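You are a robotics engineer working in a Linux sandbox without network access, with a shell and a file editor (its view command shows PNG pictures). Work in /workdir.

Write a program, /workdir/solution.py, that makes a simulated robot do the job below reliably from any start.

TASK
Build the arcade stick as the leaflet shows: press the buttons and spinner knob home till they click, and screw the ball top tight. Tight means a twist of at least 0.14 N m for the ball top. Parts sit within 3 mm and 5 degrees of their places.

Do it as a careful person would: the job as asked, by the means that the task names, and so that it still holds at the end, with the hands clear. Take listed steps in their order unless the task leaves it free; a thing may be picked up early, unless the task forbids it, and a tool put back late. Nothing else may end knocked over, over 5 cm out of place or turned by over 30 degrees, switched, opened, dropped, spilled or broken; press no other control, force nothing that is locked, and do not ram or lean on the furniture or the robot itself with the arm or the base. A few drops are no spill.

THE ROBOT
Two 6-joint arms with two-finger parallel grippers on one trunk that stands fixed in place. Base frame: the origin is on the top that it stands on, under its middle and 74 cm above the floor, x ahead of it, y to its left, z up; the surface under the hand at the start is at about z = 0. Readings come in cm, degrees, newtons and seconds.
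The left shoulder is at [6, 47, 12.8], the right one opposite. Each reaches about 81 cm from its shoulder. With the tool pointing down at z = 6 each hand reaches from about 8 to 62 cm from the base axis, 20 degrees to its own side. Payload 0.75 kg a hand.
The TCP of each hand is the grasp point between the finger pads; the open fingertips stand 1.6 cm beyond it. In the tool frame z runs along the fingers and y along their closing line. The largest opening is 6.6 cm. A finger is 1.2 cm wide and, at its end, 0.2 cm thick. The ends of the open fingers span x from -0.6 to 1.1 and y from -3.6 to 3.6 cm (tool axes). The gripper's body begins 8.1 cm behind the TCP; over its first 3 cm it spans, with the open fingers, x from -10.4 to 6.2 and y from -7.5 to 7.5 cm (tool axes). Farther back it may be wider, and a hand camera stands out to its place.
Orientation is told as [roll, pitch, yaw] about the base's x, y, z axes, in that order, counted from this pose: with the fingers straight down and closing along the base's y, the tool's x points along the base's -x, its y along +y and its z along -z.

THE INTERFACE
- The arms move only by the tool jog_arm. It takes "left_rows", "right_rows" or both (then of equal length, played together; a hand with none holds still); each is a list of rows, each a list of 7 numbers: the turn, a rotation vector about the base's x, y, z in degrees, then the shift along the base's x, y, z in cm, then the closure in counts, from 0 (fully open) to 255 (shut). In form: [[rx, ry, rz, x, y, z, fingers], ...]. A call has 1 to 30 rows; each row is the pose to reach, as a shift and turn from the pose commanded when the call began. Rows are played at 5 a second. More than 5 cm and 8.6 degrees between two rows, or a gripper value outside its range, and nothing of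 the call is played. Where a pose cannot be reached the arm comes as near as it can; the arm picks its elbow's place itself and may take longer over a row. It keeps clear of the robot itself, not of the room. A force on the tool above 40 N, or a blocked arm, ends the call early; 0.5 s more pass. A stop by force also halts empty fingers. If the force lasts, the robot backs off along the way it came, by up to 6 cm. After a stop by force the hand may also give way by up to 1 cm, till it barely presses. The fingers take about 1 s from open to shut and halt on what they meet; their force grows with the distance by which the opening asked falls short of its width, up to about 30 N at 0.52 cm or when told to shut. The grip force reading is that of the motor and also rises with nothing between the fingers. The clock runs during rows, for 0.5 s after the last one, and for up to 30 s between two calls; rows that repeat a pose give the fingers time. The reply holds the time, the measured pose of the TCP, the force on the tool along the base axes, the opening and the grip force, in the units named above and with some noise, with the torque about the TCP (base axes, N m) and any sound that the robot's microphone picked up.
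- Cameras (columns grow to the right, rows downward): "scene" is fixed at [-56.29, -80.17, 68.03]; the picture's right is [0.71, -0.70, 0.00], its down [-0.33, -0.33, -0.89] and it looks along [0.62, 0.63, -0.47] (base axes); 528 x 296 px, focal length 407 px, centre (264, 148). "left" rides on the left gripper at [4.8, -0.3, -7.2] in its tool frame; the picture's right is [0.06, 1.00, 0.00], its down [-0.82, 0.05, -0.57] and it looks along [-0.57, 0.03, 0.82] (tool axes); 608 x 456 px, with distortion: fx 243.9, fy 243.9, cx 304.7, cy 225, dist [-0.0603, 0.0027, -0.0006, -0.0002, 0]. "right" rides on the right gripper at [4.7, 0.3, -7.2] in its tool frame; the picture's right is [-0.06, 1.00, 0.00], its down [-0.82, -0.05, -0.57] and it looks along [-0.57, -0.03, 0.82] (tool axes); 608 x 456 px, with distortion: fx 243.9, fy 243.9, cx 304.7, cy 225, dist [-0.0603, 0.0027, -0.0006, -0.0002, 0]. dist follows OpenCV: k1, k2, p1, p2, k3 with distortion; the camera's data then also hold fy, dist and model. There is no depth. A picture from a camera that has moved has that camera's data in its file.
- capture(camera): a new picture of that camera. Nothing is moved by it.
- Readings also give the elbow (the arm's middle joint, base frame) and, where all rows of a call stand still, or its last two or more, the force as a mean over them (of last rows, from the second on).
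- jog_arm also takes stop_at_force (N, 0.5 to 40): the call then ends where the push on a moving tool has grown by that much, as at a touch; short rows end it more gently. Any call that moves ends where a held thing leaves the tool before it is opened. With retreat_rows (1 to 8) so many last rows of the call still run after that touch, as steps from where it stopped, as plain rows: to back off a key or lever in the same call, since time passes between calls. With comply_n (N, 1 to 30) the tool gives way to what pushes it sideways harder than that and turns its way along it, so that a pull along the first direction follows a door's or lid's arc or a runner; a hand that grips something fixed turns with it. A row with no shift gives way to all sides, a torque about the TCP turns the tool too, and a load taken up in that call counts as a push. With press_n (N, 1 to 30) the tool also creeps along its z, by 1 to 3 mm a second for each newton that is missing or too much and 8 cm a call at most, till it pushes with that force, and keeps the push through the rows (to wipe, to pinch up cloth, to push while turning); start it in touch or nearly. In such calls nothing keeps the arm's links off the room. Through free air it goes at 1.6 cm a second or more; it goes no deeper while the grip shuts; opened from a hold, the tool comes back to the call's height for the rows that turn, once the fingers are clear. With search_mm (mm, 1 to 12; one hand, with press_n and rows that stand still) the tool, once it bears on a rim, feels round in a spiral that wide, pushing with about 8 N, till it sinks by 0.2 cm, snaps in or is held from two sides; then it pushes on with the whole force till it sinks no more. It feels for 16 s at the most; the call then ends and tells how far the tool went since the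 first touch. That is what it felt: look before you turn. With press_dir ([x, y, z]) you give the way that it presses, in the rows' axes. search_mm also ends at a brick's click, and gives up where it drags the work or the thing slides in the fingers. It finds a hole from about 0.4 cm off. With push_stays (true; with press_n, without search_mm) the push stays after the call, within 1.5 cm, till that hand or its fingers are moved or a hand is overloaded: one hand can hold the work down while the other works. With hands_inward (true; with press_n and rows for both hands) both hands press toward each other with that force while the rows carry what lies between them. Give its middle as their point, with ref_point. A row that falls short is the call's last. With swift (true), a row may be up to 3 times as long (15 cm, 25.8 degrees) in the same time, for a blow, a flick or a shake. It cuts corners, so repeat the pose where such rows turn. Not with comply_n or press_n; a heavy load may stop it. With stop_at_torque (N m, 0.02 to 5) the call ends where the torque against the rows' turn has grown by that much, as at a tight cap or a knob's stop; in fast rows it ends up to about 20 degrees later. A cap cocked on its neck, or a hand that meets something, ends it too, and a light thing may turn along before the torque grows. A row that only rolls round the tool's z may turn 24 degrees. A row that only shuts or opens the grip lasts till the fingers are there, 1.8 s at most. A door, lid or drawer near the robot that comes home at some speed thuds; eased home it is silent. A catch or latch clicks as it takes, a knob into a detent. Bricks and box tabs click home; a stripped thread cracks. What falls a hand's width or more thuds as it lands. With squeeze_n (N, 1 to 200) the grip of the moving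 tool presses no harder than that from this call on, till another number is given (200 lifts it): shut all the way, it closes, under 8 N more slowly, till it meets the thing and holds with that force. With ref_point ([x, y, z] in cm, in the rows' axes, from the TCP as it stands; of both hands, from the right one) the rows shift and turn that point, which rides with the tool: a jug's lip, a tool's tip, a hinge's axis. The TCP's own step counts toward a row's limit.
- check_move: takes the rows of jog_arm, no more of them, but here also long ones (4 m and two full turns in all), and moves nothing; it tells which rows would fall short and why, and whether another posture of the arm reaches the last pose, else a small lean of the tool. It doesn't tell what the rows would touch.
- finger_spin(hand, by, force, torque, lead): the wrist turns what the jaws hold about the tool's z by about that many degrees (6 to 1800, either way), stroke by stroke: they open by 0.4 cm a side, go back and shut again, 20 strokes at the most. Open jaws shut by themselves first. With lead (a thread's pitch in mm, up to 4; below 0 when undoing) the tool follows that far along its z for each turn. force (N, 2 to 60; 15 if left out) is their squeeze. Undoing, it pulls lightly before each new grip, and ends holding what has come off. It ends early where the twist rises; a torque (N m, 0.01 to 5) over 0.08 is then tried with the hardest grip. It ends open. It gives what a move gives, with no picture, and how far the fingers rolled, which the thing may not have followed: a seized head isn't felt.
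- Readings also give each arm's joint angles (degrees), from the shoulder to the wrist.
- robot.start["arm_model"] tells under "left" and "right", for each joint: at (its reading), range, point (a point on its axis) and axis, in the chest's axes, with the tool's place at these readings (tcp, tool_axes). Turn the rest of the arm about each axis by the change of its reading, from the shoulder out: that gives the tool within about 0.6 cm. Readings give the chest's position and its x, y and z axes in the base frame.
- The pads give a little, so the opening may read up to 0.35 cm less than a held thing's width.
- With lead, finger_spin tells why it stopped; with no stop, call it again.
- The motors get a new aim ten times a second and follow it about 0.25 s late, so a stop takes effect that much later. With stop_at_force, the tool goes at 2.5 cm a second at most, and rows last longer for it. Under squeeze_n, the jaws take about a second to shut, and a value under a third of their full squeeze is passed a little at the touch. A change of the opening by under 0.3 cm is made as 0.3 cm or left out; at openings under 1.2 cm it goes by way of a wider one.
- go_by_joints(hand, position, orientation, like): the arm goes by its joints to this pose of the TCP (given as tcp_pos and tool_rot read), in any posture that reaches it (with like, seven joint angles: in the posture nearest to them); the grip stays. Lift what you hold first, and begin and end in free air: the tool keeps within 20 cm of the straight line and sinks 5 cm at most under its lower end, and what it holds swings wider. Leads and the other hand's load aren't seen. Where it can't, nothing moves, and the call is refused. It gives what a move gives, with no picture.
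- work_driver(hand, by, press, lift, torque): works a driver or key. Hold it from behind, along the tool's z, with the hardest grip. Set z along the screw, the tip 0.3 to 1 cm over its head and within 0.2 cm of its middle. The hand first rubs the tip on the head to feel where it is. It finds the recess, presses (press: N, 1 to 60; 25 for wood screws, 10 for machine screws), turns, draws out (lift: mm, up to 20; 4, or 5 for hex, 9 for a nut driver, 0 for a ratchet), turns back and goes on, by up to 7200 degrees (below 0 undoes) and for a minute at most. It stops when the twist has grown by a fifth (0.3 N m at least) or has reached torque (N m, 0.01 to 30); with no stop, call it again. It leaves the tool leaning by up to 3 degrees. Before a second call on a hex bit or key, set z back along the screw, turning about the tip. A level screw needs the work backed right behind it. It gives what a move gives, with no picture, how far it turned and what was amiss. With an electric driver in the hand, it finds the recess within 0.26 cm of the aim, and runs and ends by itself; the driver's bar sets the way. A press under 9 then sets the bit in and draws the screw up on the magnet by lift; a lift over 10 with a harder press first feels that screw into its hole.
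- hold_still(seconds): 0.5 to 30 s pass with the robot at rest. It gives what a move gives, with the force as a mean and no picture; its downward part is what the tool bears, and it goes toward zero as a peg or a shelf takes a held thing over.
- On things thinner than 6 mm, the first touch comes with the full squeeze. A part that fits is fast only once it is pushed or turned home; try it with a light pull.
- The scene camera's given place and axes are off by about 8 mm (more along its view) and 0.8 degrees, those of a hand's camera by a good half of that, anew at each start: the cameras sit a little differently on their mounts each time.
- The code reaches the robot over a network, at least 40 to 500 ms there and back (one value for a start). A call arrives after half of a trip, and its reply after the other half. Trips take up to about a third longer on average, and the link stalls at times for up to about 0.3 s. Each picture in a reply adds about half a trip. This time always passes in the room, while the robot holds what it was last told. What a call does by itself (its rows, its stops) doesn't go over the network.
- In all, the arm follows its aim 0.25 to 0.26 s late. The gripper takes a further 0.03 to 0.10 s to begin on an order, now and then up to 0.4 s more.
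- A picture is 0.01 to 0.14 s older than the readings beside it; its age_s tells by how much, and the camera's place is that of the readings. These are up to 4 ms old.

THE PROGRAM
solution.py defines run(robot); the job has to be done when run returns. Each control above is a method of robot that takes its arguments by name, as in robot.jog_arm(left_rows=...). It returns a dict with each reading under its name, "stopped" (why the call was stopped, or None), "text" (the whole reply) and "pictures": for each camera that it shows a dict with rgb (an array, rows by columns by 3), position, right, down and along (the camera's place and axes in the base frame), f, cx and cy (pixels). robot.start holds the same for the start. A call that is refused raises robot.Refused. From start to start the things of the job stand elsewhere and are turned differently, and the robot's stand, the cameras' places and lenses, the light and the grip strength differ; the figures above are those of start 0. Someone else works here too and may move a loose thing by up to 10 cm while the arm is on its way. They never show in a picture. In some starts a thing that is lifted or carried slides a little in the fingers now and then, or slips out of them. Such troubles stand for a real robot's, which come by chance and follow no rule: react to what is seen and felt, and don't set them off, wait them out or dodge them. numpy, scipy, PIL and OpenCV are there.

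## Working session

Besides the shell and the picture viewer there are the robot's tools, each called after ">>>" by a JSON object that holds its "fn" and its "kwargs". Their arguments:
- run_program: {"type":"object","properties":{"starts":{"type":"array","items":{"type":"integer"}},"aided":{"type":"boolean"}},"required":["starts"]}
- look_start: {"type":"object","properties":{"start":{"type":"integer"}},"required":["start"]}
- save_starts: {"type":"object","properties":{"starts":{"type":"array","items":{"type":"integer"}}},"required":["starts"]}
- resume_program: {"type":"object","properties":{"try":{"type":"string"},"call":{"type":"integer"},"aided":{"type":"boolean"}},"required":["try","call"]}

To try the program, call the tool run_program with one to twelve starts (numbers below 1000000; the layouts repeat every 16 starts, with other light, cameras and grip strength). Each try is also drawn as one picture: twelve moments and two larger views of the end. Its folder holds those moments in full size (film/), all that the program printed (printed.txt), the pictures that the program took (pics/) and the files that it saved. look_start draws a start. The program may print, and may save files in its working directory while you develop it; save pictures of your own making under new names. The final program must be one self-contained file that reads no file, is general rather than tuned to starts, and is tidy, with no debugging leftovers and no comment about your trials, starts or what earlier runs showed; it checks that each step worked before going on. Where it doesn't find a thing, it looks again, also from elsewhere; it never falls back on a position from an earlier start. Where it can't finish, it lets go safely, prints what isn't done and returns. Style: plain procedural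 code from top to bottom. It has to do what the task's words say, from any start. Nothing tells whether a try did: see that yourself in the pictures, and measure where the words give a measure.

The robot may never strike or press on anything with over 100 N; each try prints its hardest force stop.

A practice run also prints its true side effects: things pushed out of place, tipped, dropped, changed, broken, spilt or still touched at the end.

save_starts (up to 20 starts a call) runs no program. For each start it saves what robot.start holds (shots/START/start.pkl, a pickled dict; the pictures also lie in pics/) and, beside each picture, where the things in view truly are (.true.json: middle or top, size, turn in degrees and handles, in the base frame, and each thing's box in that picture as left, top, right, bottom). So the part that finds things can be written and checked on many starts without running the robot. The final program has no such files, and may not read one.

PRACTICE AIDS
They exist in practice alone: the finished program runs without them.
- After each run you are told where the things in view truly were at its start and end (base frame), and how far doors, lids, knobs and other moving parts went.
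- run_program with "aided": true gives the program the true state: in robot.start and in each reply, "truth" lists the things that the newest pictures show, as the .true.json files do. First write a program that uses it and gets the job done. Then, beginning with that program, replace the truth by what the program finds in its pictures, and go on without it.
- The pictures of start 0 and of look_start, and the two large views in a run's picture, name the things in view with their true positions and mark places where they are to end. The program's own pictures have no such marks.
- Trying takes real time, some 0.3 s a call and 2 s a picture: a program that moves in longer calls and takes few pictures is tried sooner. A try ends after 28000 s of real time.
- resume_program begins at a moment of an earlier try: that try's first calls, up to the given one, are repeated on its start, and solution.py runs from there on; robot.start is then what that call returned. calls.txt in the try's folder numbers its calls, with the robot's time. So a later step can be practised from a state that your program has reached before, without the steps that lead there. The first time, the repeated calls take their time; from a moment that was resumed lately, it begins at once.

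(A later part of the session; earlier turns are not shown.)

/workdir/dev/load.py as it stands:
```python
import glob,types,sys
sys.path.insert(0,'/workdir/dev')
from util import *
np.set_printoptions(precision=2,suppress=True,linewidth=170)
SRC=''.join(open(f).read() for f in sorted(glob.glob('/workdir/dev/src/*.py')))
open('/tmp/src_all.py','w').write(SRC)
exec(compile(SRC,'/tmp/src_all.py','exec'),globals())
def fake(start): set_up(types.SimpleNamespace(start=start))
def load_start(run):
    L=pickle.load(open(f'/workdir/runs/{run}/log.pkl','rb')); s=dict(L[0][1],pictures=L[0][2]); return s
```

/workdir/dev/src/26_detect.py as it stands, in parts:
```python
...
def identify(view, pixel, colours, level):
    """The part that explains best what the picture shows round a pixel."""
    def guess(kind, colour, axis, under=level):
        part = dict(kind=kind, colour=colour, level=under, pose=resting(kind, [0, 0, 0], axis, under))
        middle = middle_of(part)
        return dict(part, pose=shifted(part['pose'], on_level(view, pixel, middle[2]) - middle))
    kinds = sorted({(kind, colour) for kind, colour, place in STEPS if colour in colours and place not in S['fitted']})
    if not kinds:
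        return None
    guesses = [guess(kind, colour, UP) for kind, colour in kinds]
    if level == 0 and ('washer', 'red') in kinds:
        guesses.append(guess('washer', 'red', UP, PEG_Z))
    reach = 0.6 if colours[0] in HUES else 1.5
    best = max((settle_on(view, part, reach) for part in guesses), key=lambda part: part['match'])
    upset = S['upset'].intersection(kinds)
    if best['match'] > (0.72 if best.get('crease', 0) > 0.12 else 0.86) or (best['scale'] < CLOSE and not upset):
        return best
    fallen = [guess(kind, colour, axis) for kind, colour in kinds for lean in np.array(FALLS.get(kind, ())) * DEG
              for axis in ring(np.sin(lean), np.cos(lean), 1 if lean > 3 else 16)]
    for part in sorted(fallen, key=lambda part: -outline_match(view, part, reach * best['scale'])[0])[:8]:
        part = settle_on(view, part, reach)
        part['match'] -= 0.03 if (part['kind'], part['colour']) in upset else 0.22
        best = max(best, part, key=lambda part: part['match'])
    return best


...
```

```bash
cd /workdir/dev; cat src/28_plan.py src/22_outline.py src/24_room.py
```

```text
# ---------------------------------------------------------------- planning round the obstacles

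def gripper_points(opening):
    """Balls that fill the gripper, as x, y, z in the tool frame and radius; those of the fingertips have none."""
    balls = []
    for back in (0, 0.4, 0.9, 1.6, 2.5, 3.6, 5, 6.5, 8):
        for x in np.linspace(-0.4 * back, 0.9 + 0.17 * back, 3):
            balls += [(x, side * (opening / 2 + 0.25 + 0.42 * back), 1.6 - back, 0.08 * back) for side in (-1, 1)]
    for x in np.linspace(-9.9, 5.7, 7):
        for y in np.linspace(-7, 7, 7):
            if abs(y) < 3 or abs(x) < 5:
                balls += [(x, y, z, 1.5) for z in (-9, -12)]
    return np.array(balls + [(5.5, y, -7.2, 2.2) for y in (-1.5, 1.5)] + [(0, 0, z, 5.5) for z in (-16, -20)])


def box_gap(T, points, half_length, half_width, top):
    x, y, z = np.moveaxis(apply(inverse(T), points), -1, 0)
    return np.max([np.abs(x) - half_length, np.abs(y) - half_width, z - top], 0)


def gaps(poses, balls, level, parts):
    """For each tool pose, its distance from each obstacle. The fingertips may come close to the level worked on."""
    points = np.einsum('nij,kj->nki', poses[:, :3, :3], balls[:, :3]) + poses[:, None, :3, 3]
    tips = 1.2 * (balls[:, 3] < 0.1)
    solids = [points[..., 2] + tips * (level == 0), 71 - points[..., 0],
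              box_gap(case_pose(), points, 16.3, 10.3, 0) + tips * (level == PANEL_Z)]
    if S['board'] is not None:
        solids.append(box_gap(S['board'], points, 9.5, 2.7, 1.2 if level == PEG_Z else 2.4) + tips * (level == PEG_Z))
    if S['leaflet'] is not None:
        x, y, z = np.moveaxis(apply(inverse(S['leaflet']), points), -1, 0)
        solids.append(np.max([z * np.cos(LEAFLET_LEAN) - x * np.sin(LEAFLET_LEAN), np.abs(y) - 21, z - 27], 0) - 0.5)
    columns = posts() + [(-1, 0, 3, 70)] + [(*S['shoulder'][hand][:2], 5, 17) for hand in HANDS]
    columns += [(*seat_pose('knob', 0)[:2, 3], 0.4, PANEL_Z + 1.5), (*seat_pose('ball', 0)[:2, 3], 0.5, PANEL_Z + 3.6)]
    for place, part in S['fitted'].items():
        home = seat_pose(place, SEATS[part['kind']]['home'])
        columns += [(*home[:2, 3], *np.max(piece, 0) + [0, home[2, 3]]) for piece in SHAPES[part['kind']][-2:]]
    for part in parts:
        radius = np.vstack(SHAPES[part['kind']])[:, 0].max() + (0.2 if part['pose'][2, 2] > 0.9 else 0.8)
        columns.append((*middle_of(part)[:2], radius, 2 * middle_of(part)[2] - part['level'] + 0.2))
    low, high = points.min((0, 1)), points.max((0, 1))
    for x, y, radius, top in columns:
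        if low[2] < top + 8 and np.all(np.abs(np.clip([x, y], low[:2], high[:2]) - [x, y]) < radius + 8):
            solids.append(np.maximum(np.hypot(points[..., 0] - x, points[..., 1] - y) - radius, points[..., 2] - top))
    return np.min(np.array(solids) - balls[:, 3], -1).T


def others(without=None):
    """The loose parts that are surely there."""
    return [part for part in S['parts'] if part is not without and part['votes'] > (0 if part['colour'] in HUES else 0.3)]


def room_at(points, level, parts):
    """How far it is sideways from points on a level to the nearest obstacle."""
    poses = np.array([frame(None, [x, y, 0]) for x, y in points[:, :2]])
    return np.delete(gaps(poses, np.zeros((1, 4)), None, parts), [0, 2] if level else [0], 1).min(1)


def strain(hand, poses):
    """For each tool pose, a cost that grows towards the limits of the arm and is endless beyond them."""
    upper, fore, palm = S['links']
    fingers = poses[:, :3, 2]
    reach = poses[:, :3, 3] - palm * fingers - S['shoulder'][hand]
    span = np.linalg.norm(reach, axis=1)
    slope = np.arcsin(reach[:, 2] / span) - np.arccos(np.clip((fore ** 2 + span ** 2 - upper ** 2) / (2 * fore * span), -1, 1))
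    outward = unit(reach * [1, 1, 0])
    forearm = outward * np.cos(slope)[:, None] + UP * np.sin(slope)[:, None]
    pitch = np.arccos(np.sum(forearm * fingers, 1))
    hinge = unit(np.cross(forearm, fingers))
    twist = np.arccos(np.clip(np.sum(hinge * np.cross(UP, outward), 1), -1, 1))
    roll = np.arccos(np.clip(np.sum(hinge * poses[:, :3, 1], 1), -1, 1))
    cost = np.maximum(span - 53, 0) ** 2 / 14 + np.maximum(20 - span, 0) ** 2 / 30 + 0.25 * roll ** 2 + twist ** 2
    away = np.linalg.norm((poses[:, :3, 3] - S['shoulder'][hand])[:, :2], axis=1)
    room = away - 14 - np.minimum(5.5 * roll, 4.5) - 6 * np.sum(fingers * outward, 1)
    room += 0.5 * np.maximum(poses[:, 2, 3] - 5, 0)
    cost += np.maximum(3 - room, 0) ** 2
    ok = (span < upper + fore - 1.29) & (room > 0) & (pitch > 14 * DEG) & (pitch < 119 * DEG)
    ok &= (roll < 150 * DEG) & (twist < 75 * DEG)
    return np.where(ok, cost, np.inf)


def costs_of(hand, poses, opening, level, without=None):
    """What each of some tool poses costs in strain, in nearness to obstacles and in likeness to one that failed."""
    poses = np.array(poses)
    cost = np.maximum(strain(hand, poses), strain(hand, poses + frame(None, 5 * UP) - np.eye(4)))
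    able = np.isfinite(cost)
    if able.any():
        gap = gaps(poses[able], gripper_points(opening), level, others(without))
        crowding = np.sum(3 * np.maximum(1.1 - gap, 0) ** 2 + 40 * np.maximum(0.1 - gap, 0), 1)
        cost[able] += np.where(gap.min(1) < -0.6, np.inf, crowding)
    for T in S['failed']:
        near = np.linalg.norm(poses[:, :3, 3] - T[:3, 3], axis=1) < 2.5
        cost += 4 * (near & (np.sum(poses[:, :3, :3] * T[:3, :3], (1, 2)) > 1 + 2 * np.cos(25 * DEG)))
    return cost


def holding_pose(part, R):
    """The tool's pose, with the axes R, for holding a part."""
    grip = GRIPS[part['kind']]
    T = frame(R, apply(part['pose'], [0, 0, grip['height']]) - R @ [0.25, 0, grip['depth']])
    lowest = apply(T, box_points([0, -grip['take'] / 2, 1.6], [0.9, grip['take'] / 2, 1.6], 2))[:, 2].min()
    floor = 0 if part['level'] == PEG_Z else part['level']
    return raised(T, max(floor + (-0.05 if part['kind'] == 'washer' else 0.15) - lowest, 0))


def lean_of(part):
    return angle_between(part['pose'][:3, 2], UP)


def best_hold(hand, part, leans, opening, without, yaw_step=10):
    """The cost and the pose of the best way to hold an upright part with the tool leaning so.

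    On the panel, the camera should face the panel's middle.
    """
    poses = np.array([holding_pose(part, attitude(yaw, *leans)) for yaw in np.arange(0, 360, yaw_step) * DEG])
    cost = costs_of(hand, poses, GRIPS[part['kind']][opening], part['level'], without)
    if part['level'] == PANEL_Z:
        cost += np.maximum(box_gap(case_pose(), poses[:, :3, 3] + 7 * poses[:, :3, 0], 11, 5, 99), 0) ** 2 / 30
    return cost.min(), poses[cost.argmin()]


def free_spots(part, hands):
    """Spots on the table and on the panel where these hands may set a part down, the best first: x, y, level, cost."""
    table = grid_of(np.arange(8, 50, 2.0), np.arange(-42, 43, 2.0), 0).reshape(-1, 3)
    panel = apply(case_pose(), grid_of(np.arange(-13, 13.1, 1.3), np.arange(-7.6, 7.7, 1.9), 0).reshape(-1, 3))
    holes = np.array([seat_pose(place, 0)[:3, 3] for place in HOLES])
    panel = panel[np.linalg.norm(panel[:, None] - holes, axis=-1).min(1) > 3.6]
    spots = []
    for points, level, least in ((table, 0, 3.5), (panel, PANEL_Z, 2.2)):
        room = room_at(points, level, others(part))
        cost = 0.1 * level + 0.2 * np.maximum(7 - room, 0) + 0.003 * np.linalg.norm(points - middle_of(part), axis=1)
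        spots += list(np.c_[points[:, :2], np.full(len(points), level), cost][room > least])
    spots = np.array(spots)
    radii = np.linalg.norm(spots[:, None, :2] - np.array([S['shoulder'][hand][:2] for hand in hands]), axis=-1)
    return spots[np.argsort(np.sum(np.maximum(np.abs(radii - 42) - 9, 0) ** 2, 1) / 14 + spots[:, 3])]


def set_at(part, spot, axis=UP):
    return dict(part, level=spot[2], pose=resting(part['kind'], spot[:3], axis, spot[2]))


def plan_carry(part, place):
    """How to bring an upright part to its place, or to a spot from which a hand can.

    Returns the hand, its pose for taking, its pose for putting, and the spot, which is None for the place itself.
    """
    goal = dict(part, level=PANEL_Z, pose=seat_pose(place, SEATS[part['kind']]['free']))
    ways = [(hand, (tilt * DEG, side * DEG)) for hand in HANDS for side in (0, -15, 15)
            for tilt in (0, 7, 14, 22, 30, 40, -12, -24)]
    square = [way for way in ways if way[1][1] == 0]
    takes = {way: best_hold(way[0], part, way[1], 'take', part) for way in ways}
    puts = {way: best_hold(way[0], goal, way[1], 'leave', part) for way in square}
    take_cost = {way: takes[way][0] + np.sum(np.square(np.array(way[1]) / [30, 10] / DEG)) for way in ways}
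    put_cost = {way: puts[way][0] + (way[1][0] / ((1 if place == 'ball' else 15) * DEG)) ** 2 for way in square}
    way = min(square, key=lambda way: take_cost[way] + put_cost[way])
    best = take_cost[way] + put_cost[way], (way[0], takes[way][1], puts[way][1], None)
    penalty = 50 if part['kind'] == 'washer' else 2
    if best[0] > min(take_cost.values()) + min(put_cost.values()) + penalty:
        firsts, seconds = (sorted(cost, key=cost.get)[:4] for cost in (take_cost, put_cost))
        for spot in free_spots(part, (firsts[0][0], seconds[0][0]))[:12]:
            holds = {way: best_hold(way[0], set_at(part, spot), way[1], 'take', part, 20) for way in set(firsts + seconds)}
            way = min(firsts, key=lambda way: take_cost[way] + holds[way][0])
            cost = take_cost[way] + holds[way][0] + min(holds[way][0] + put_cost[way] for way in seconds) + spot[3]
            if cost + penalty < best[0]:
                best = cost + penalty, (way[0], takes[way][1], holds[way][1], spot)
    S['cost'] = best[0]
    return best[1] if np.isfinite(best[0]) else None


def plan_turn(part):
    """How to turn a fallen part towards upright: it is taken with the tool tilted one way and set down with it
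    tilted the other way. Returns the same as plan_carry.
    """
    axis, lean = part['pose'][:3, 2], lean_of(part)
    enough = 0 if lean < 110 * DEG else lean / 2 if part['kind'] == 'ball' else 90 * DEG
    yaws = np.arctan2(axis[1], axis[0]) + np.arange(0, 360, 30 if lean > 165 * DEG else 180) * DEG
    tilts = np.arange(-42, 50, 7) * DEG
    opening = GRIPS[part['kind']]['take']
    best = (np.inf, None)
    for hand in HANDS:
        takes = np.array([holding_pose(part, attitude(yaw, tilt)) for yaw in yaws for tilt in tilts])
        take_cost = costs_of(hand, takes, opening, part['level'], part)
        if np.isinf(take_cost.min()):
            continue
        in_tool = takes[:, :3, :3].transpose(0, 2, 1) @ axis
        left = np.arccos(np.clip(in_tool @ np.array([attitude(0, tilt)[2] for tilt in tilts]).T, -1, 1))
        turn_cost = take_cost[:, None] + (np.maximum(left - enough, 0) / (8 * DEG)) ** 2
        spots = free_spots(part, (hand,))
        for spot in spots[spots[:, 2] == 0][:40:5]:
            puts = [best_hold(hand, set_at(part, spot), (tilt, 0), 'take', part, 30) for tilt in tilts]
            cost = turn_cost + [put[0] for put in puts] + spot[3]
            take, put = np.unravel_index(cost.argmin(), cost.shape)
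            if cost.min() < best[0]:
                best = cost.min(), (hand, takes[take], puts[put][1], spot)
    S['cost'] = best[0]
    return best[1]
# ---------------------------------------------------------------- a part in the picture

def hulls_of(view, T, part):
    """For each convex piece of a part at T in the camera's frame: its outline's points and their pixels.

    What is sunk into the panel is left out.
    """
    hulls = []
    for piece in SHAPES[part['kind']]:
        points = np.vstack([ring(radius, max(z, part.get('sunk', 0)), 48) for radius, z in piece])
        pixels = project(view, apply(T, points))
        order = cv2.convexHull(pixels.astype(np.float32), returnPoints=False)[:, 0]
        hulls.append((points[order], pixels[order]))
    return hulls


def outline(view, T, part):
    """Points all round a part's outline, and the outward normals there in the picture."""
    hulls = hulls_of(view, T, part)
    outward = [unit((np.roll(pixels, -1, 0) - pixels)[:, ::-1] * [1, -1]) for _, pixels in hulls]
    all_points, all_normals = [], []
    for own, (points, pixels) in enumerate(hulls):
        lengths = np.linalg.norm(np.roll(pixels, -1, 0) - pixels, axis=1) + 1e-9
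        ends = np.cumsum(lengths)
        at = np.linspace(0, ends[-1], int(np.clip(ends[-1] / 3, 24, 90)), endpoint=False)
        k = np.searchsorted(ends, at)
        between = points[k] + (np.roll(points, -1, 0) - points)[k] * (1 - (ends[k] - at) / lengths[k])[:, None]
        seen, keep = project(view, apply(T, between)), np.ones(len(at), bool)
        for other, (_, corners) in enumerate(hulls):
            if other != own:
                keep &= np.einsum('nkc,kc->nk', seen[:, None] - corners, outward[other]).max(1) > 0.3
        all_points.append(between[keep])
        all_normals.append(outward[own][k][keep])
    return np.vstack(all_points), np.vstack(all_normals)


def part_edges(view, T, part, free, close):
    """A part's edges for fit_edges. Once the fit is close, each edge's step of colour is taken from the picture."""
    points, normals = outline(view, T, part)
    pixels = project(view, apply(T, points))
    ok = is_set(free, pixels)
    points, normals, pixels = points[ok], normals[ok], pixels[ok]
    tints = np.tile(outward_tint(part['colour']), (len(points), 1))
    if close and len(points):
        tints = unit(sample(view['image'], pixels + 2 * normals) - sample(view['image'], pixels - 2 * normals))
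    return points, normals, tints, np.full(len(points), part['colour'] not in HUES and not close)


def fit_part(view, T, spread, part, free):
    """Fits a part's outline. Returns its pose in the camera's frame, the covariance, and the share that agrees."""
    points, normals = outline(view, T, part)
    reaches = reaches_for(view, T, spread, points, normals)
    rough = fit_edges(view, T, spread, lambda T: part_edges(view, T, part, free, False), reaches)[0]
    T, after, asked, agree = fit_edges(view, T, spread, lambda T: part_edges(view, T, part, free, True), (2.5, 2), rough)
    return T, after, agree / max(asked, 0.5 * len(points))




# ---------------------------------------------------------------- the leaflet and the peg board

def grid_of(xs, ys, z):
    return np.stack(np.broadcast_arrays(xs[:, None], ys[None], float(z)), -1)


def box_points(low, high, count=5):
    return np.stack(np.meshgrid(*np.linspace(low, high, count).T), -1).reshape(-1, 3)


def blank_out(view, mask, points):
    """Clears from a mask what a convex body covers in the picture."""
    points = apply(inverse(camera_pose(view)), points)
    ahead = points[:, 2] > 0.4 * np.hypot(points[:, 0], points[:, 1])
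    if ahead.sum() > 2:
        paint(mask, project(view, points[ahead]), 0)


def find_leaflet(views):
    """Matches the leaflet's print on all the leaning planes ahead. Returns the match and the middle of its foot."""
    pattern = np.full((300, 420), 1.0, np.float32)
    for shade, corners in LEAFLET_PRINT:
        cv2.fillConvexPoly(pattern, np.int32(np.reshape(corners, (-1, 2)) * 10 + [210, 0]), shade)
    pattern = cv2.resize(pattern, (42, 30), interpolation=cv2.INTER_AREA)
    up, across = np.meshgrid(np.arange(30) + 0.5, np.arange(-60, 60) + 0.5, indexing='ij')
    face = np.stack([up * np.cos(LEAFLET_LEAN), -across, up * np.sin(LEAFLET_LEAN)], -1)
    shades = [cv2.GaussianBlur(view['image'].mean(-1), (0, 0), 2) for view in views]
    cameras = [inverse(camera_pose(view)) for view in views]
    best = (0, None)
    for yaw in np.arange(-30, 31, 2.5) * DEG:
        for distance in np.arange(32, 72, 0.7):
            T = frame(spin(yaw), spin(yaw) @ [distance, 0, 0])
            pixels = [project(view, apply(camera @ T, face)) for view, camera in zip(views, cameras)]
            seen = np.array([is_set(view['free'], p) for view, p in zip(views, pixels)])
            strip = np.sum(seen * [sample(shade, p) for shade, p in zip(shades, pixels)], 0) / (seen.sum(0) + 1e-3)
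            strip[~seen.any(0)] = strip.mean()
            match = cv2.matchTemplate(strip.astype(np.float32), pattern, cv2.TM_CCOEFF_NORMED)[0]
            if match.max() > best[0]:
                best = (match.max(), T @ frame(None, [0, 39 - match.argmax(), 0]))
    return best


def table_mask(view):
    """The part of the picture in which the table top may be seen."""
    mask = view['free'].copy()
    blank_out(view, mask, apply(case_pose(), box_points([-16.6, -10.4, -PANEL_Z], [16.6, 10.4, 0.2], 9)))
    if S['leaflet'] is not None:
        corners = box_points([-0.7, -22, 0], [20, 22, 27], 9)
        corners[:, 2] = np.minimum(corners[:, 2], (corners[:, 0] + 0.7) * np.tan(LEAFLET_LEAN))
        blank_out(view, mask, apply(S['leaflet'], corners))
    for x, y, radius, height in posts():
        blank_out(view, mask, np.vstack([ring(radius, z, 16) for z in (0, height)]) + [x, y, 0])
    return mask


def posts():
    """The robot's own feet as upright cylinders: x, y, radius and height."""
    return [(0, 0, 5.3, 9)] + [(*S['shoulder'][hand][:2], 9.5, 5) for hand in HANDS]


def balanced(view):
    """The picture's colours in units of the table's colour."""
    if 'balanced' not in view:
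        pixels = pixels_of(view, grid_of(np.arange(-5, 62.0), np.arange(-60, 60.0), 0))
        values = sample(view['image'], pixels[is_set(table_mask(view), pixels)])
        values = values[(values.min(1) > 0.6 * values.max(1)) & (values.min(1) > 40)]
        if len(values) > 150:
            S['table colour'][view['hand']] = np.median(values, 0)
        view['balanced'] = (view['image'] / S['table colour'][view['hand']]).astype(np.float32)
    return view['balanced']


def find_board(views, washer):
    """The pose of the wooden board, whose middle peg holds the washer."""
    def wood(T):
        points = apply(T, box_points([-9, -2, 1], [9, 2, 1], 8))
        total = 0
        for view in views:
            pixels = pixels_of(view, points)
            red, green, blue = sample(balanced(view), pixels).T
            total += np.sum(is_set(view['free'], pixels) & (blue < 0.72 * red) & (green > 0.65 * red))
        return total
    return max((frame(spin(yaw), washer[:3, 3] * [1, 1, 0]) for yaw in np.arange(0, 180, 4) * DEG), key=wood)
```

```bash
cd /workdir/dev; cat t24.py t32.py t31.py; cat ik.py; cat devlog.py
```

```text
from ik import *
def cases(pat='*'):
    for f in sorted(glob.glob(f'/workdir/dev/set/{pat}.pkl')):
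        for run,n,st,p,h,reply,T in pickle.load(open(f,'rb')):
            S.clear();S.update({'ball axis':UP},upset=set(),doubts=0,failed=[]);S.update(pickle.loads(st));S['reply']=reply
            S['fitted']={k:x for k,x in S['fitted'].items() if x['colour'] in HUES and x['colour']!='red'}
            v=make_view(h,dict(p,rgb=cv2.imdecode(p['rgb'],1)));v['n']=n;v['run']=run
            yield v,T
def crop(v,c,size=140,w=3.0):
    px=pixels_of(v,c);k=w*v['f']/apply(inverse(camera_pose(v)),c)[2];s=size/2/k
    M=np.array([[s,0,size/2-s*px[0]],[0,s,size/2-s*px[1]]]);im=cv2.warpAffine(v['rgb'],M,(size,size),flags=cv2.INTER_CUBIC)
    return (255*(im/255)**.7).astype(np.uint8)
def one(pat):
    out=[]
    for v,T in cases(pat):
        sd=None
        for k,c,tilt in T:
            if ONLY and k not in ONLY: continue
            if sd is None: see_case(v);sd=seeds(v,table_mask(v),0)
            px,col=min(sd,key=lambda s:norm(s[0]-pixels_of(v,c)),default=(None,None))
            far=px is None or norm(on_level(v,px,c[2])-c)>2.8
            if far: px,col=pixels_of(v,c),('white','grey')
            S['upset']={(a,b) for a,b,_ in STEPS} if UPSET or tilt>20 else set()
            p=identify(v,px,col,0)
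            ok=p and p['kind']==k and (k=='ball' or abs(lean_of(p)/DEG-tilt)<(25 if tilt else 14)) and is_likely(v,p)
            out.append((ok,(k,p and p['colour']),p and p['match'],'%s %d %s %d%s -> %s %s'%(v['run'][2:].replace('start',''),v['n'],k,tilt,' noseed'*far,brief(p),p and is_likely(v,p)),None if ok else crop(v,c),far))
    return out
UPSET='-u' in sys.argv;ONLY=[a for a in sys.argv[1:] if a[0]!='-']
if __name__=='__main__':
    import multiprocessing,os
    res=sum(multiprocessing.Pool(2).map(one,[f[:-4] for f in sorted(os.listdir('set'))],1),[]);ims=[];worst={}
    for ok,key,m,text,im,far in res:
        if ok: worst.setdefault(key,[]).append(m)
        else:
            if len(ims)<40: print(len(ims),text)
            cv2.putText(im,str(len(ims)),(2,14),0,.5,(255,255,0));ims.append(im)
    print(len(res)-len(ims),'good',len(ims),'bad',sum(r[5] for r in res),'noseed',{k[0]+k[1][0]:np.round(np.percentile(x,[0,10,50]),2).tolist() for k,x in worst.items()})
    if ims: sheet(ims[:40],10)
from t31 import *
G=identify.__globals__
D=[(v,dict(S),k,c,px) for v,k,c,px in neutral()]
def guess(v,kind,px):
    part=dict(kind=kind,colour='white' if kind=='small' else 'grey',level=0,pose=resting(kind,[0,0,0],UP,0));m=middle_of(part)
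    return dict(part,pose=shifted(part['pose'],on_level(v,px,m[2])-m))
for B,F in ((.3,.004),(.6,.002),(.6,.004),(.9,.002)):
    G['BLUR'],G['FLOOR']=B,F;R=[]
    for v,st,k,c,px in D:
        S.clear();S.update(st);v.pop('edges',0);sc=v['f']/norm(c-camera_pose(v)[:3,3])
        m={kind:outline_match(v,guess(v,kind,px),1.7*sc)[0] for kind in('small','knob')}
        q=pixels_of(v,c+[3.5,-3.5,0]);bg=outline_match(v,guess(v,k,q),1.0*sc)[0]
        R.append((k=='knob',m[k],m[k]-m['knob' if k=='small' else 'small'],bg))
    R=np.array(R)
    print(B,F,*['%s own %s margin %s'%(k,np.percentile(R[R[:,0]==i,1],[0,10,50]),np.percentile(R[R[:,0]==i,2],[0,5,50])) for i,k in enumerate(('small','knob'))],'bg',np.percentile(R[:,3],[50,90,100]))
from t24 import *
def neutral():
    for v,st,k,c,px in pickle.load(open('neutral.pkl','rb')):
        S.clear();S.update(st);v['balanced']=v['balanced'].astype(np.float32);v['image']=cv2.GaussianBlur(v['rgb'].astype(np.float32),(0,0),.7)
        yield v,k,c,px
if __name__=='__main__':
    ims=[];offs=[]
    for v,k,c,px in neutral():
        offs.append(norm(on_level(v,px,c[2])-c))
        if (v['run'][-2:],v['n']) in(('44',659),('44',701),('47',656),('40',787),('44',473),('43',443),('t1',416),('38',480)):
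            im=crop(v,c,260,2.6).astype(np.float32);lo,hi=np.percentile(im,[1,99]);im=np.clip((im-lo)/(hi-lo)*255,0,255).astype(np.uint8);ims.append(im);print(v['run'],v['n'],k,round(offs[-1],1))
    print(np.percentile(offs,[50,80,90,97]));sheet(ims,5)
from load import *
def getlog(run): 
    L=pickle.load(open(f'/workdir/runs/{run}/log.pkl','rb'))
    for l in L:
        for p in l[3].values(): p['rgb']=cv2.imdecode(p['rgb'],1)
    return L
def start_of(L): return dict(L[0][2],pictures=L[0][3])
def joints(hand,T):
    axes,pts=joint_axes(hand,T);sh,el,wr=pts[0],pts[2],pts[3];side=axes[1];out=np.cross(side,UP)
    def ang(a,b,ax): return np.arctan2(np.cross(a,b)@ax,a@b)
    return np.array([np.arctan2(out[1],out[0]),ang(UP,el-sh,side),ang(el-sh,wr-el,side),ang(side,axes[4],axes[3]),ang(axes[3],T[:3,2],axes[4]),ang(axes[4],T[:3,1],T[:3,2])])
def views(run):
    L=getlog(run);fake(start_of(L));V={}
    for n,(name,kw,r,p,st) in enumerate(L):
        if name=='capture':
            S['x'],S['P']=st['x'].copy(),st['P'].copy();h=kw['camera'];v=make_view(h,p[h]);v['x'],v['P']=st['x'].copy(),st['P'].copy();v['truth']=r.get('truth');v['reply']=S['reply'];V[n]=v
        elif name!='start' and 'time_s' in r and 'left_tcp_pos' in r: S['reply']=r
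    return V
def use(v): S['x'],S['P']=v['x'].copy(),v['P'].copy();S['reply']=v['reply']
def draw(v,T,kind,size=360,w=None,extra=None):
    pts,_=outline(v,T,dict(kind=kind));px=project(v,apply(T,pts));c=(px.max(0)+px.min(0))/2;k=(w or 1.3)*np.ptp(px,axis=0).max()/2;s=size/2/k
    M=np.array([[s,0,size/2-s*c[0]],[0,s,size/2-s*c[1]]]);im=cv2.warpAffine(v['rgb'],M,(size,size),flags=cv2.INTER_CUBIC);im=(255*(im/255)**.65).astype(np.uint8)
    for q in px: cv2.circle(im,tuple(int(a*16) for a in M@[*q,1]),16,(0,255,0),-1,cv2.LINE_AA,4)
    if extra is not None:
        for q in extra: cv2.circle(im,tuple(int(a*16) for a in M@[*q,1]),16,(255,0,255),-1,cv2.LINE_AA,4)
    return im
survey_=survey
def survey(run,verbose=False):
    L=getlog(run);fake(start_of(L));V=[];tr={}
    for n,(name,kw,r,p,st) in enumerate(L):
        for t in r.get('truth') or []: tr[(t['name'],*t['centre'])]=t
        if name=='capture' and kw['camera']!='scene':
            v=make_view(kw['camera'],p[kw['camera']]);V.append(v);v['n']=n
            if len(V)%8==1: v['fingers']=see_fingers(v)
        elif 'left_tcp_pos' in r: S['reply']=r
    best=max((find_case(v)+(i,) for i,v in enumerate(V) if i%8 in(4,5)),key=lambda a:a[0])
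    S['x'][48:]=best[1];doubt_case(3,.1);order=[best[2]]+[i for i in range(len(V)) if i!=best[2]]
    ok={}
    for i in order+order:
        if not ok.get(i): forget_local_error(V[i]['hand'],V[i]['read']);ok[i]=see_case(V[i])
    for h in HANDS: S['x'][SLOT[h]][18:]=0
    if verbose: print(run,round(best[0],2),''.join('x' if ok[i] else '.' for i in range(len(V))),[v['fingers'] for v in V if 'fingers' in v],S['x'][48:]*[1,1,1/DEG],[(t['centre'],t['yaw']) for t in tr.values() if 'case' in t['name'] or 'leaf' in t['name']])
    return V,list(tr.values())
_L={}
def rlog(run):
    if run not in _L: _L.clear();_L[run]=pickle.load(open(f'/workdir/runs/{run}/log.pkl','rb'))
    return _L[run]
def at(run,n):
    """State and view at the last capture up to log entry n."""
    L=rlog(run)
    while L[n][0]!='capture': n-=1
    S.clear();S.update({'ball axis':UP},upset=set(),doubts=0,failed=[]);S.update(pickle.loads(L[n][4]));k=n
    while 'left_tcp_pos' not in L[k][2] or L[k][0]=='capture': k-=1
    S['reply']=L[k][2];h=L[n][1]['camera'];p=dict(L[n][3][h]);p['rgb']=cv2.imdecode(p['rgb'],1)
    v=make_view(h,p);v['n']=n;v['truth']=L[n][2].get('truth');return v
def caps(run,a=0,b=10**9): return [n for n,l in enumerate(rlog(run)) if l[0]=='capture' and a<=n<=b]
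def brief(p): return p and '%s %s %s L%g up%.2f m%.2f s%.0f' % (p['colour'], p['kind'], np.round(middle_of(p), 1), p['level'], p['pose'][2, 2], p['match'], p['scale'])
def overlay(v,parts=()):
    im=(255*(v['rgb']/255)**.7).astype(np.uint8)
    for p in parts:
        T=inverse(camera_pose(v))@p['pose']
        for q in project(v,apply(T,outline(v,T,p)[0])): cv2.circle(im,tuple(int(a) for a in q),1,(0,255,0),-1)
    cv2.putText(im,str(v.get('n')),(5,20),0,.7,(255,255,0),2);return im
def pics(run,ns,cols=4,scale=.6): sheet([overlay(at(run,n)) for n in ns],cols,scale=scale)
def resurvey(run,first=0):
    ns=caps(run,first)[:2*len(SURVEY)];V=[at(run,n) for n in ns];at(run,ns[-1])
    import ik;ik.tour=lambda r:V;ik.survey_.__globals__['tour']=lambda r:V
    return V,survey_(0)
def dump(run,a,b):
    L=rlog(run)
    for n in range(a,b):
        name,kw,r=L[n][:3]
        h='left' if 'left_rows' in kw else 'right'
        if name=='jog_arm': print(n,len(kw[h+'_rows']),np.array(kw[h+'_rows'][-1]).round(1),r[h+'_tcp_pos'],r[h+'_tool_rot'],r[h+'_contact_force'],r[h+'_opening'],(r['stopped'] or '')[:30])
# ---- development logging (not part of the final program)
import pickle, traceback, time, copy
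LOG = []
def say(*a):
    with open('say.txt', 'a') as f: print(*a, file=f)
def snapshot(): return copy.deepcopy({k: S[k] for k in S if k not in ('robot', 'reply')})
class Logged:
    def __init__(self, robot):
        self.robot, self.start, self.Refused, self.n = robot, robot.start, robot.Refused, 0
        self.keep('start', {}, robot.start)
    def keep(self, name, kw, r):
        pics = {c: dict(p, rgb=cv2.imencode('.jpg', p['rgb'], [1, 97, cv2.IMWRITE_JPEG_SAMPLING_FACTOR, cv2.IMWRITE_JPEG_SAMPLING_FACTOR_444])[1]) for c, p in (r.get('pictures') or {}).items()}
        LOG.append((name, kw, {k: v for k, v in r.items() if k != 'pictures'}, pics, pickle.dumps(snapshot()) if name == 'capture' else None))
        extra = [l[:200] for l in r['text'].split('\n') if l and not l.startswith(('left_', 'right_', 'chest', 'time_s', 'truth', 'left ', 'right '))]
        if extra and name not in ('capture', 'start'): say('      ', len(LOG) - 1, name, {k: v for k, v in kw.items() if 'rows' not in k and k != 'press_dir'}, *extra)
    def __getattr__(self, name):
        def f(**kw):
            r = getattr(self.robot, name)(**kw); self.n += 1
            self.keep(name, kw, r)
            return r
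        return f
def show(h, tag=''):
    r = S['reply']
    say(len(LOG) - 1, tag, 't', r['time_s'], np.round(tool_pose(h)[:3, 3], 2), 'F', r[h + '_contact_force'], 'open', r[h + '_opening'])
def truth(name=''):
    src = [l for l in LOG if l[2].get('truth')]
    return [t for t in src[-1][2]['truth'] if name in t['name']] if src else []
def near(p):
    c = sorted([t for t in truth() if t['size'][0] < 5], key=lambda t: norm(np.array(t['centre'][:2]) - p[:2]))
    return (c[0]['name'][:5], c[0]['centre'], c[0]['tilt']) if c else ''
def brief(p): return p and '%s %s %s L%g up%.2f m%.2f s%.0f v%.1f' % (p['colour'], p['kind'], np.round(middle_of(p), 1), p['level'], p['pose'][2, 2], p['match'], p['scale'], p['votes'])
def trace(name, text):
    f = globals()[name]
    def g(*a, **k):
        r = f(*a, **k); t = text(r, *a)
        if t is not None: say(len(LOG) - 1, '%.0fs' % S['reply']['time_s'], name, *t)
        return r
    globals()[name] = g
def tilt_of(T): return round(np.arcsin(-T[2, 0]) / DEG)
trace('survey', lambda r, n: [r, S['x'][48:] * [1, 1, 1 / DEG], None if S['leaflet'] is None else S['leaflet'][:2, 3], None if S['board'] is None else S['board'][:2, 3], *['\n    ' + brief(p) for p in S['parts']]])
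trace('choose', lambda r, *a: [a, brief(r)])
for _n in ('plan_carry', 'plan_turn'): trace(_n, lambda r, *a: [r and (r[0], 'tilt', tilt_of(r[1]), tilt_of(r[2]), 'side', round(r[1][2, 1], 1), 'roll', round(polar(r[0], r[1])[3] / DEG), round(polar(r[0], r[2])[3] / DEG), r[3]), round(S['cost'], 1)])
trace('see_hole', lambda r, v, b: [S['ball axis'], round(float(b['dark']), 2)])
trace('see_underside', lambda r, h: [r, S['held'][h]['grip'][:3, 2], 'lean %.0f' % (angle_between(held_pose(h)[:3, 2], UP) / DEG), truth('ball') and truth('ball')[0]['tilt']])
trace('pick_up', lambda r, h, p, T: ['OK' if r else 'FAIL', S['reply'][h + '_opening'], brief(S['held'][h]), near(middle_of(p))])
trace('see_held', lambda r, h, *a: ['ok' if r else 'FAIL', np.array(S['shares']), apply(S['held'][h]['grip'], [0, 0, GRIPS[S['held'][h]['kind']]['height']]), 'lean %.1f' % (angle_between(held_pose(h)[:3, 2], UP) / DEG), near(tool_pose(h)[:3, 3])])
trace('keep_case_in_sight', lambda r, v: None if r and 'agree' in v and v['agree'][1] > .8 * v['agree'][0] else ['ok' if r else 'FAIL', v.get('agree')])
trace('enter', lambda r, *a: ['OK' if r else 'FAIL', np.array(S.pop('entered', 0))])
trace('see_seated', lambda r, h, p, pl: ['OK' if r is not None else 'FAIL', np.array(S['seated']), near(seat_pose(pl, 0)[:3, 3])])
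trace('travel', lambda r, h, T: None if r else ['FAIL', h, T[:3, 3], tool_pose(h)[:3, 3]])
trace('press_home', lambda r, *a: ['OK' if r else 'FAIL'])
trace('look_near', lambda r, *a: [a])
trace('do_step', lambda r, *a: ['=====', 'OK' if r else 'FAIL', a])
_run = run
if 'SNAP' in globals():
    def _run(robot):
        st, reply = pickle.loads(__import__('base64').b64decode(SNAP))
        S.update({'ball axis': UP}, upset=set(), doubts=0, failed=[]); S.update(st); S.update(robot=robot, reply=reply); [p.setdefault('tries', 0) for p in S['parts'] + [x for x in S['held'].values() if x]]
        if 'resumed' in globals(): resumed()
        else:
            for step in STEPS:
                if step[2] not in S['fitted'] and not do_step(*step): break
        park(S['busy'])
def run(robot):
    np.set_printoptions(precision=2, suppress=True, linewidth=200, legacy='1.25')
    try: _run(Logged(robot))
    except Exception: say(traceback.format_exc()); print(traceback.format_exc()[-600:])
    pickle.dump(LOG, open('log.pkl', 'wb'))
```

```bash
cd /workdir/dev; export OMP_NUM_THREADS=1; cat mk.sh load.py | head -40; sed -i 's/reach = 0.6 if colours\[0\] in HUES else 1.5/reach = 0.6 if colours[0] in HUES else 1.9/' src/26_detect.py; time python t24.py small knob
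```

```text
#!/bin/bash
cd /workdir/dev; cat src/*.py "$@" devlog.py > ../solution.py; python -m py_compile ../solution.py
import glob,types,sys
sys.path.insert(0,'/workdir/dev')
from util import *
np.set_printoptions(precision=2,suppress=True,linewidth=170)
SRC=''.join(open(f).read() for f in sorted(glob.glob('/workdir/dev/src/*.py')))
open('/tmp/src_all.py','w').write(SRC)
exec(compile(SRC,'/tmp/src_all.py','exec'),globals())
def fake(start): set_up(types.SimpleNamespace(start=start))
def load_start(run):
    L=pickle.load(open(f'/workdir/runs/{run}/log.pkl','rb')); s=dict(L[0][1],pictures=L[0][2]); return s
0 0_1 497 small 143 -> orange small [51.9  8.6  1.3] L0 up0.11 m0.81 s18 True
1 5_40 787 knob 0 -> grey knob [35.4 31.7  0.9] L0 up1.00 m0.59 s16 False
2 5_43 446 small 0 -> white small [12.  -4.2  1.2] L0 up1.00 m0.68 s17 False
3 5_44 475 small 0 -> grey knob [11.4 24.2  0.9] L0 up1.00 m0.43 s17 False
4 5_44 659 knob 0 -> grey knob [35.5 39.7  0.9] L0 up1.00 m0.66 s15 False
5 5_44 673 knob 0 -> grey knob [35.3 39.9  0.9] L0 up1.00 m0.59 s16 False
6 5_44 687 knob 0 -> grey knob [35.4 39.9  0.8] L0 up1.00 m0.69 s16 False
7 5_44 701 knob 0 -> grey knob [35.5 39.9  0.8] L0 up1.00 m0.63 s16 False
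8 5_47 656 knob 0 -> white small [12.5 26.8  1.3] L0 up1.00 m0.67 s17 True
194 good 9 bad 0 noseed {'smallw': [0.65, 0.79, 0.92], 'smallo': [0.76, 0.84, 0.9], 'knobg': [0.61, 0.68, 0.81]}
real	0m32.241s
user	1m2.374s
sys	0m0.876s
```

```bash
cd /workdir/dev; cat src/20_vision.py
```

```text
# ---------------------------------------------------------------- pictures

def project(view, points):
    """Pixels of points given in the camera's frame."""
    z = np.maximum(points[..., 2], 0.5)
    x, y = points[..., 0] / z, points[..., 1] / z
    k1, k2, p1, p2, k3 = view['dist']
    r2 = np.minimum(x * x + y * y, 5.0)
    gain = 1 + r2 * (k1 + r2 * (k2 + r2 * k3))
    return np.stack([view['f'] * (x * gain + 2 * p1 * x * y + p2 * (r2 + 2 * x * x)) + view['cx'],
                     view['fy'] * (y * gain + p1 * (r2 + 2 * y * y) + 2 * p2 * x * y) + view['cy']], -1)


def sight(view, pixels):
    """Directions of pixels in the camera's frame."""
    pixels = np.asarray(pixels, float)
    ray = np.concatenate([(pixels - [view['cx'], view['cy']]) / view['f'], np.ones_like(pixels[..., :1])], -1)
    for _ in range(12):
        ray[..., :2] += (pixels - project(view, ray)) / view['f']
    return unit(ray)


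def camera_pose(view, x=None):
    return true_of(view['hand'], view['read'], x) @ mount(view['hand'], x)


def pixels_of(view, points):
    return project(view, apply(inverse(camera_pose(view)), points))


def on_level(view, pixels, z):
    """Where the sight lines of pixels meet the height z."""
    camera = camera_pose(view)
    ray = sight(view, pixels) @ camera[:3, :3].T
    return camera[:3, 3] + ray * ((z - camera[2, 3]) / np.minimum(ray[..., 2], -1e-3))[..., None]


def sample(image, pixels, border=cv2.BORDER_REPLICATE):
    """The image's values at an array of pixels of any shape."""
    flat = pixels.reshape(-1, 2).astype(np.float32)
    grid = np.zeros((len(flat) // 1000 + 1, 1000, 2), np.float32)
    grid.reshape(-1, 2)[:len(flat)] = flat
    values = cv2.remap(image, grid, None, cv2.INTER_LINEAR, borderMode=border)
    return values.reshape(-1, *image.shape[2:])[:len(flat)].reshape(pixels.shape[:-1] + image.shape[2:])


def is_set(mask, pixels):
    return sample(mask, pixels, cv2.BORDER_CONSTANT) > 127


def paint(mask, pixels, value):
    hull = cv2.convexHull(np.clip(np.round(pixels), -3000, 3000).astype(np.int32).reshape(-1, 2))
    cv2.fillConvexPoly(mask, hull, value)


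def shrunk(mask, pixels):
    return cv2.erode(mask, cv2.getStructuringElement(cv2.MORPH_ELLIPSE, (2 * pixels + 1,) * 2))


def finger_free(view):
    """The part of the picture that the fingers leave free."""
    mask = np.full(view['image'].shape[:2], 255, np.uint8)
    to_camera = inverse(mount(view['hand']))
    for side in (-1, 1):
        for piece in FINGER_SHADOW:
            corners = (np.array(piece) + [0, view['opening'] / 2, 0]) * [1, side, 1]
            steps = np.linspace(0, 1, 6)[:, None, None]
            border = (corners * (1 - steps) + np.roll(corners, 1, 0) * steps).transpose(1, 0, 2)[:, ::-1]
            pixels = project(view, apply(to_camera, border.reshape(-1, 3)))
            cv2.fillPoly(mask, [np.round(pixels).astype(np.int32)], 0)
    mask[-25:] = 0
    return mask


def make_view(hand, picture):
    view = dict(picture, hand=hand, opening=S['reply'][hand + '_opening'], time=S['reply']['time_s'])
    view['read'] = picture_pose(picture) @ inverse(S['mount'][hand])
    view['image'] = cv2.GaussianBlur(picture['rgb'].astype(np.float32), (0, 0), 0.7)
    view['free'] = finger_free(view)
    forget_local_error(hand, view['read'])
    return view


# ---------------------------------------------------------------- fitting a model's edges to a picture

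def find_edges(view, pixels, normals, tints, reach, either):
    """Along each normal, the offset and the strength of the clearest step of colour.

    tints holds the direction in which the colour should step; where `either` is set, its sign is free.
    """
    steps = np.arange(-reach - 1.5, reach + 1.51, 0.5)
    along = normals[:, ::-1] * [1, -1]
    line = pixels[:, None] + steps[:, None] * normals[:, None]
    profile = sum(sample(view['image'], line + k * along[:, None]) for k in (-1.5, -0.5, 0.5, 1.5)) / 4
    level = np.einsum('nsc,nc->ns', profile, tints)
    rise, steps = level[:, 4:] - level[:, :-4], steps[2:-2]
    rise = np.where(either[:, None], np.abs(rise), rise)
    peaks = (rise[:, 1:-1] >= rise[:, :-2]) & (rise[:, 1:-1] > rise[:, 2:])
    k = np.argmax(peaks * rise[:, 1:-1] * np.exp(-0.5 * (steps[1:-1] / reach) ** 2), 1) + 1
    rows = np.arange(len(k))
    a, b, c = rise[rows, k - 1], rise[rows, k], rise[rows, k + 1]
    return steps[k] + 0.25 * np.clip((a - c) / np.minimum(a - 2 * b + c, -1e-6), -2, 2), b * peaks[rows, k - 1]


def outward_tint(colour):
    """The direction in which the picture's colour steps at the edge of a part."""
    rgb = np.array(COLOURS[colour], float)
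    return -unit(rgb - rgb.mean() * (colour in HUES))


def pixel_slopes(view, T, points, normals):
    """How far each point moves along its normal in the picture, for small changes of the pose T."""
    base = project(view, apply(T, points))
    moved = [project(view, apply(T @ offset(1e-4 * d), points)) for d in np.eye(6)]
    return np.stack([np.sum((m - base) * normals, 1) / 1e-4 for m in moved], 1)


def fit_edges(view, T, spread, edges_at, reaches, guess=None):
    """Refines the pose T of a model in the camera's frame; `spread` is T's covariance.

    edges_at(T) gives the visible edges: points, normals in the picture, tints and free signs.
    Returns the pose, its covariance, how many edge points were looked for and how many of them agree.
    """
    start, prior = T, np.linalg.inv(spread)
    T = T if guess is None else guess
    for reach in reaches:
        points, normals, tints, either = edges_at(T)
        if len(points) < 8:
            return start, spread, 0, 0
        pixels = project(view, apply(T, points))
        shift, strength = find_edges(view, pixels, normals, tints, reach, either)
        found = pixels + shift[:, None] * normals
        trust = np.clip((strength - 1.5) / 8, 0, 1) ** 2
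        scale = max(reach / 5, 0.45)
        J = pixel_slopes(view, T, points, normals)
        for _ in range(6):
            miss = np.sum((project(view, apply(T, points)) - found) * normals, 1)
            weight = trust / (1 + (miss / scale) ** 2) ** 1.5 / (2 * scale) ** 2
            information = J.T @ (J * weight[:, None]) + prior
            pull = J.T @ (weight * miss) + prior @ offset_of(inverse(start) @ T)
            T = T @ offset(-np.linalg.solve(information, pull))
    near = np.abs(miss) < np.maximum(0.9, 0.045 * view['f'] / apply(T, points)[:, 2])
    return T, np.linalg.inv(information), len(points), int(np.sum(near & (strength > 2.5)))


def picture_normals(view, T, points, outward, along):
    """Unit normals in the picture of edges that run `along` and have their outside towards `outward`."""
    pixels = project(view, apply(T, points))
    tangent = unit(project(view, apply(T, points + 0.02 * along)) - pixels)
    normals = tangent[:, ::-1] * [1, -1]
    side = np.sum(normals * (project(view, apply(T, points + 0.02 * outward)) - pixels), 1)
    return pixels, normals * np.where(side < 0, -1, 1)[:, None]


def reaches_for(view, T, spread, points, normals):
    """Ever narrower search ranges, beginning as wide as the pose's doubt asks."""
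    J = pixel_slopes(view, T, points, normals)
    doubt = np.sqrt(np.percentile(np.einsum('ni,ij,nj->n', J, spread, J), 80))
    return [r for r in (30, 22, 15, 10) if r < 3.5 * doubt] + [6, 4, 3]


# ---------------------------------------------------------------- the fingers in the picture

def finger_edges(view, T):
    points, along, outward = [], [], []
    for side in (-1, 1):
        for a, b, out, count in FINGER_EDGES:
            a, b = ((np.array(p) + [0, view['opening'] / 2, 0]) * [1, side, 1] for p in (a, b))
            points += list(np.linspace(a, b, count))
            along += [unit(b - a)] * count
            outward += [np.array(out) * [1, side, 1]] * count
    _, normals = picture_normals(view, T, np.array(points), np.array(outward), np.array(along))
    return np.array(points), normals, np.tile(unit([1, 1, 1]), (len(points), 1)), np.zeros(len(points), bool)


def see_fingers(view):
    """Learns where the camera sits on the hand from the fingers' outline."""
    def predict(x):
        return inverse(mount(view['hand'], x))
    T, spread = predict(S['x']), pose_spread(predict)
    reaches = reaches_for(view, T, spread, *finger_edges(view, T)[:2])
    seen, after, asked, agree = fit_edges(view, T, spread, lambda T: finger_edges(view, T), reaches)
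    if agree < 0.85 * asked:
        return False
    learn(predict, seen, spread, after)
    view['free'] = finger_free(view)
    return True


# ---------------------------------------------------------------- the case in the picture

def panel_marks():
    """Edges on the panel's face: point, outward direction, colour step, and how squarely it must face the eye."""
    marks = []

    def line(a, b, outward, tint, count, outline=False):
        marks.extend([*p, 0, *outward, 0, *unit(tint), -np.inf, 0 if outline else np.inf]
                     for p in np.linspace(a, b, count))

    for place, (u, v) in HOLES.items():
        rims = [(1.16 if place[0] == 'back' else 1.47, 0, unit([0.8, 0.9, 1.3]), -0.15, np.inf)]
        if place in S['fitted']:
            part = S['fitted'][place]
            radius, tint = SHAPES[part['kind']][1][0][0], outward_tint(part['colour'])
            rims = [(radius - 0.01, 0.21, tint, -0.7, 0.3), (radius - 0.03, 0.05, tint, 0.3, part['colour'] in HUES)]
        for radius, z, tint, least, most in rims:
            marks.extend([u + p[0], v + p[1], z, *unit(p), *tint, least, most] for p in ring(radius, 0, 20))
    for v, end, colour in STRIPES:
        for side in (-1, 1):
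            line((-13.5, v + 0.343 * side), (end - 0.5, v + 0.343 * side), (0, side), -np.array(colour), 20)
        line((end, v - 0.15), (end, v + 0.15), (1, 0), -np.array(colour), 4)
        if v > -8:
            line((-14.51, v - 0.15), (-14.51, v + 0.15), (-1, 0), -np.array(colour), 4)
    for side in (-1, 1):
        line((-14, 9.99 * side), (14, 9.99 * side), (0, side), (1, 1, 1), 26, outline=True)
        line((15.06 * side, -9), (15.06 * side, 9), (side, 0), (1, 0, -0.8), 14)
        line((16.19 * side, -9), (16.19 * side, 9), (side, 0), (0.3, 1, 1.3), 18, outline=True)
    for a, b, outward, count in LETTER_EDGES:
        line(a, b, outward, (-1, -1, -1), count)
    return np.array(marks)


def case_edges(view, T, marks, free):
    points, outward = marks[:, :3], marks[:, 3:6]
    pixels, normals = picture_normals(view, T, points, outward, np.cross(UP, outward))
    eye = inverse(T)[:3, 3]
    facing = np.sum((eye - points) * outward, 1) / eye[2]
    ok = (apply(T, points)[:, 2] > 3) & is_set(free, pixels) & (facing > marks[:, 9]) & (facing < marks[:, 10])
    return points[ok], normals[ok], marks[ok, 6:9], np.zeros(ok.sum(), bool)


def see_case(view):
    """Learns the case's place and the arm's errors from its edges. Tells whether they agree; None if few are in view."""
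    def predict(x):
        return inverse(camera_pose(view, x)) @ case_pose(x)
    marks, free = panel_marks(), shrunk(view['free'], 5)
    free[:4] = free[:, :4] = free[:, -4:] = 0
    for place, part in S['fitted'].items():
        piece = SHAPES[part['kind']][-1]
        home = seat_pose(place, SEATS[part['kind']]['home'])
        blank_out(view, free, apply(home, np.vstack([ring(radius, z, 16) for radius, z in piece])))
    T, spread = predict(S['x']), pose_spread(predict)
    points, normals = case_edges(view, T, marks, free)[:2]
    if len(points) < 40:
        return None
    reaches = reaches_for(view, T, spread, points, normals)
    seen, after, asked, agree = fit_edges(view, T, spread, lambda T: case_edges(view, T, marks, free), reaches)
    view['agree'] = asked, agree
    if asked < 25 or agree < 0.7 * asked:
        return False
    learn(predict, seen, spread, after)
    return True


def find_case(view):
    """Searches a picture for the panel's three stripes. Returns how well they match, and the case's x, y and yaw."""
    scale = 3.0
    grid = np.stack(np.meshgrid(np.arange(-5, 65, 1 / scale), np.arange(-45, 45, 1 / scale), indexing='ij'), -1)
    pixels = pixels_of(view, np.concatenate([grid, np.full_like(grid[..., :1], PANEL_Z)], -1))
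    top = sample(view['image'], pixels)
    tint = (top - top.mean(-1, keepdims=True)) / (top.mean(-1, keepdims=True) + 15)
    tint *= is_set(view['free'], pixels)[..., None]
    layers = [np.clip(tint @ unit(colour - np.mean(colour)), 0, 0.4).astype(np.float32) for _, _, colour in STRIPES]
    cells = np.stack(np.meshgrid(*[np.arange(-11, 11.01, 1 / scale)] * 2, indexing='ij'), -1)
    middle = np.array([-6.0, -7.8])
    best = (0, None)
    for yaw in np.arange(0, 360, 3) * DEG:
        u, v = (cells @ spin(yaw)[:2, :2] + middle).transpose(2, 0, 1)
        match = 1
        for layer, (at, end, _) in zip(layers, STRIPES):
            pattern = ((abs(v - at) < 0.45) & (u > -14.5) & (u < end)).astype(np.float32)
            match = match * np.maximum(cv2.matchTemplate(layer, pattern / pattern.sum(), cv2.TM_CCORR), 0) / 0.4
        i, j = np.unravel_index(match.argmax(), match.shape)
        if match[i, j] ** (1 / 3) > best[0]:
            best = (match[i, j] ** (1 / 3), np.r_[grid[i, j] + 11 - spin(yaw)[:2, :2] @ middle, yaw])
    return best
```

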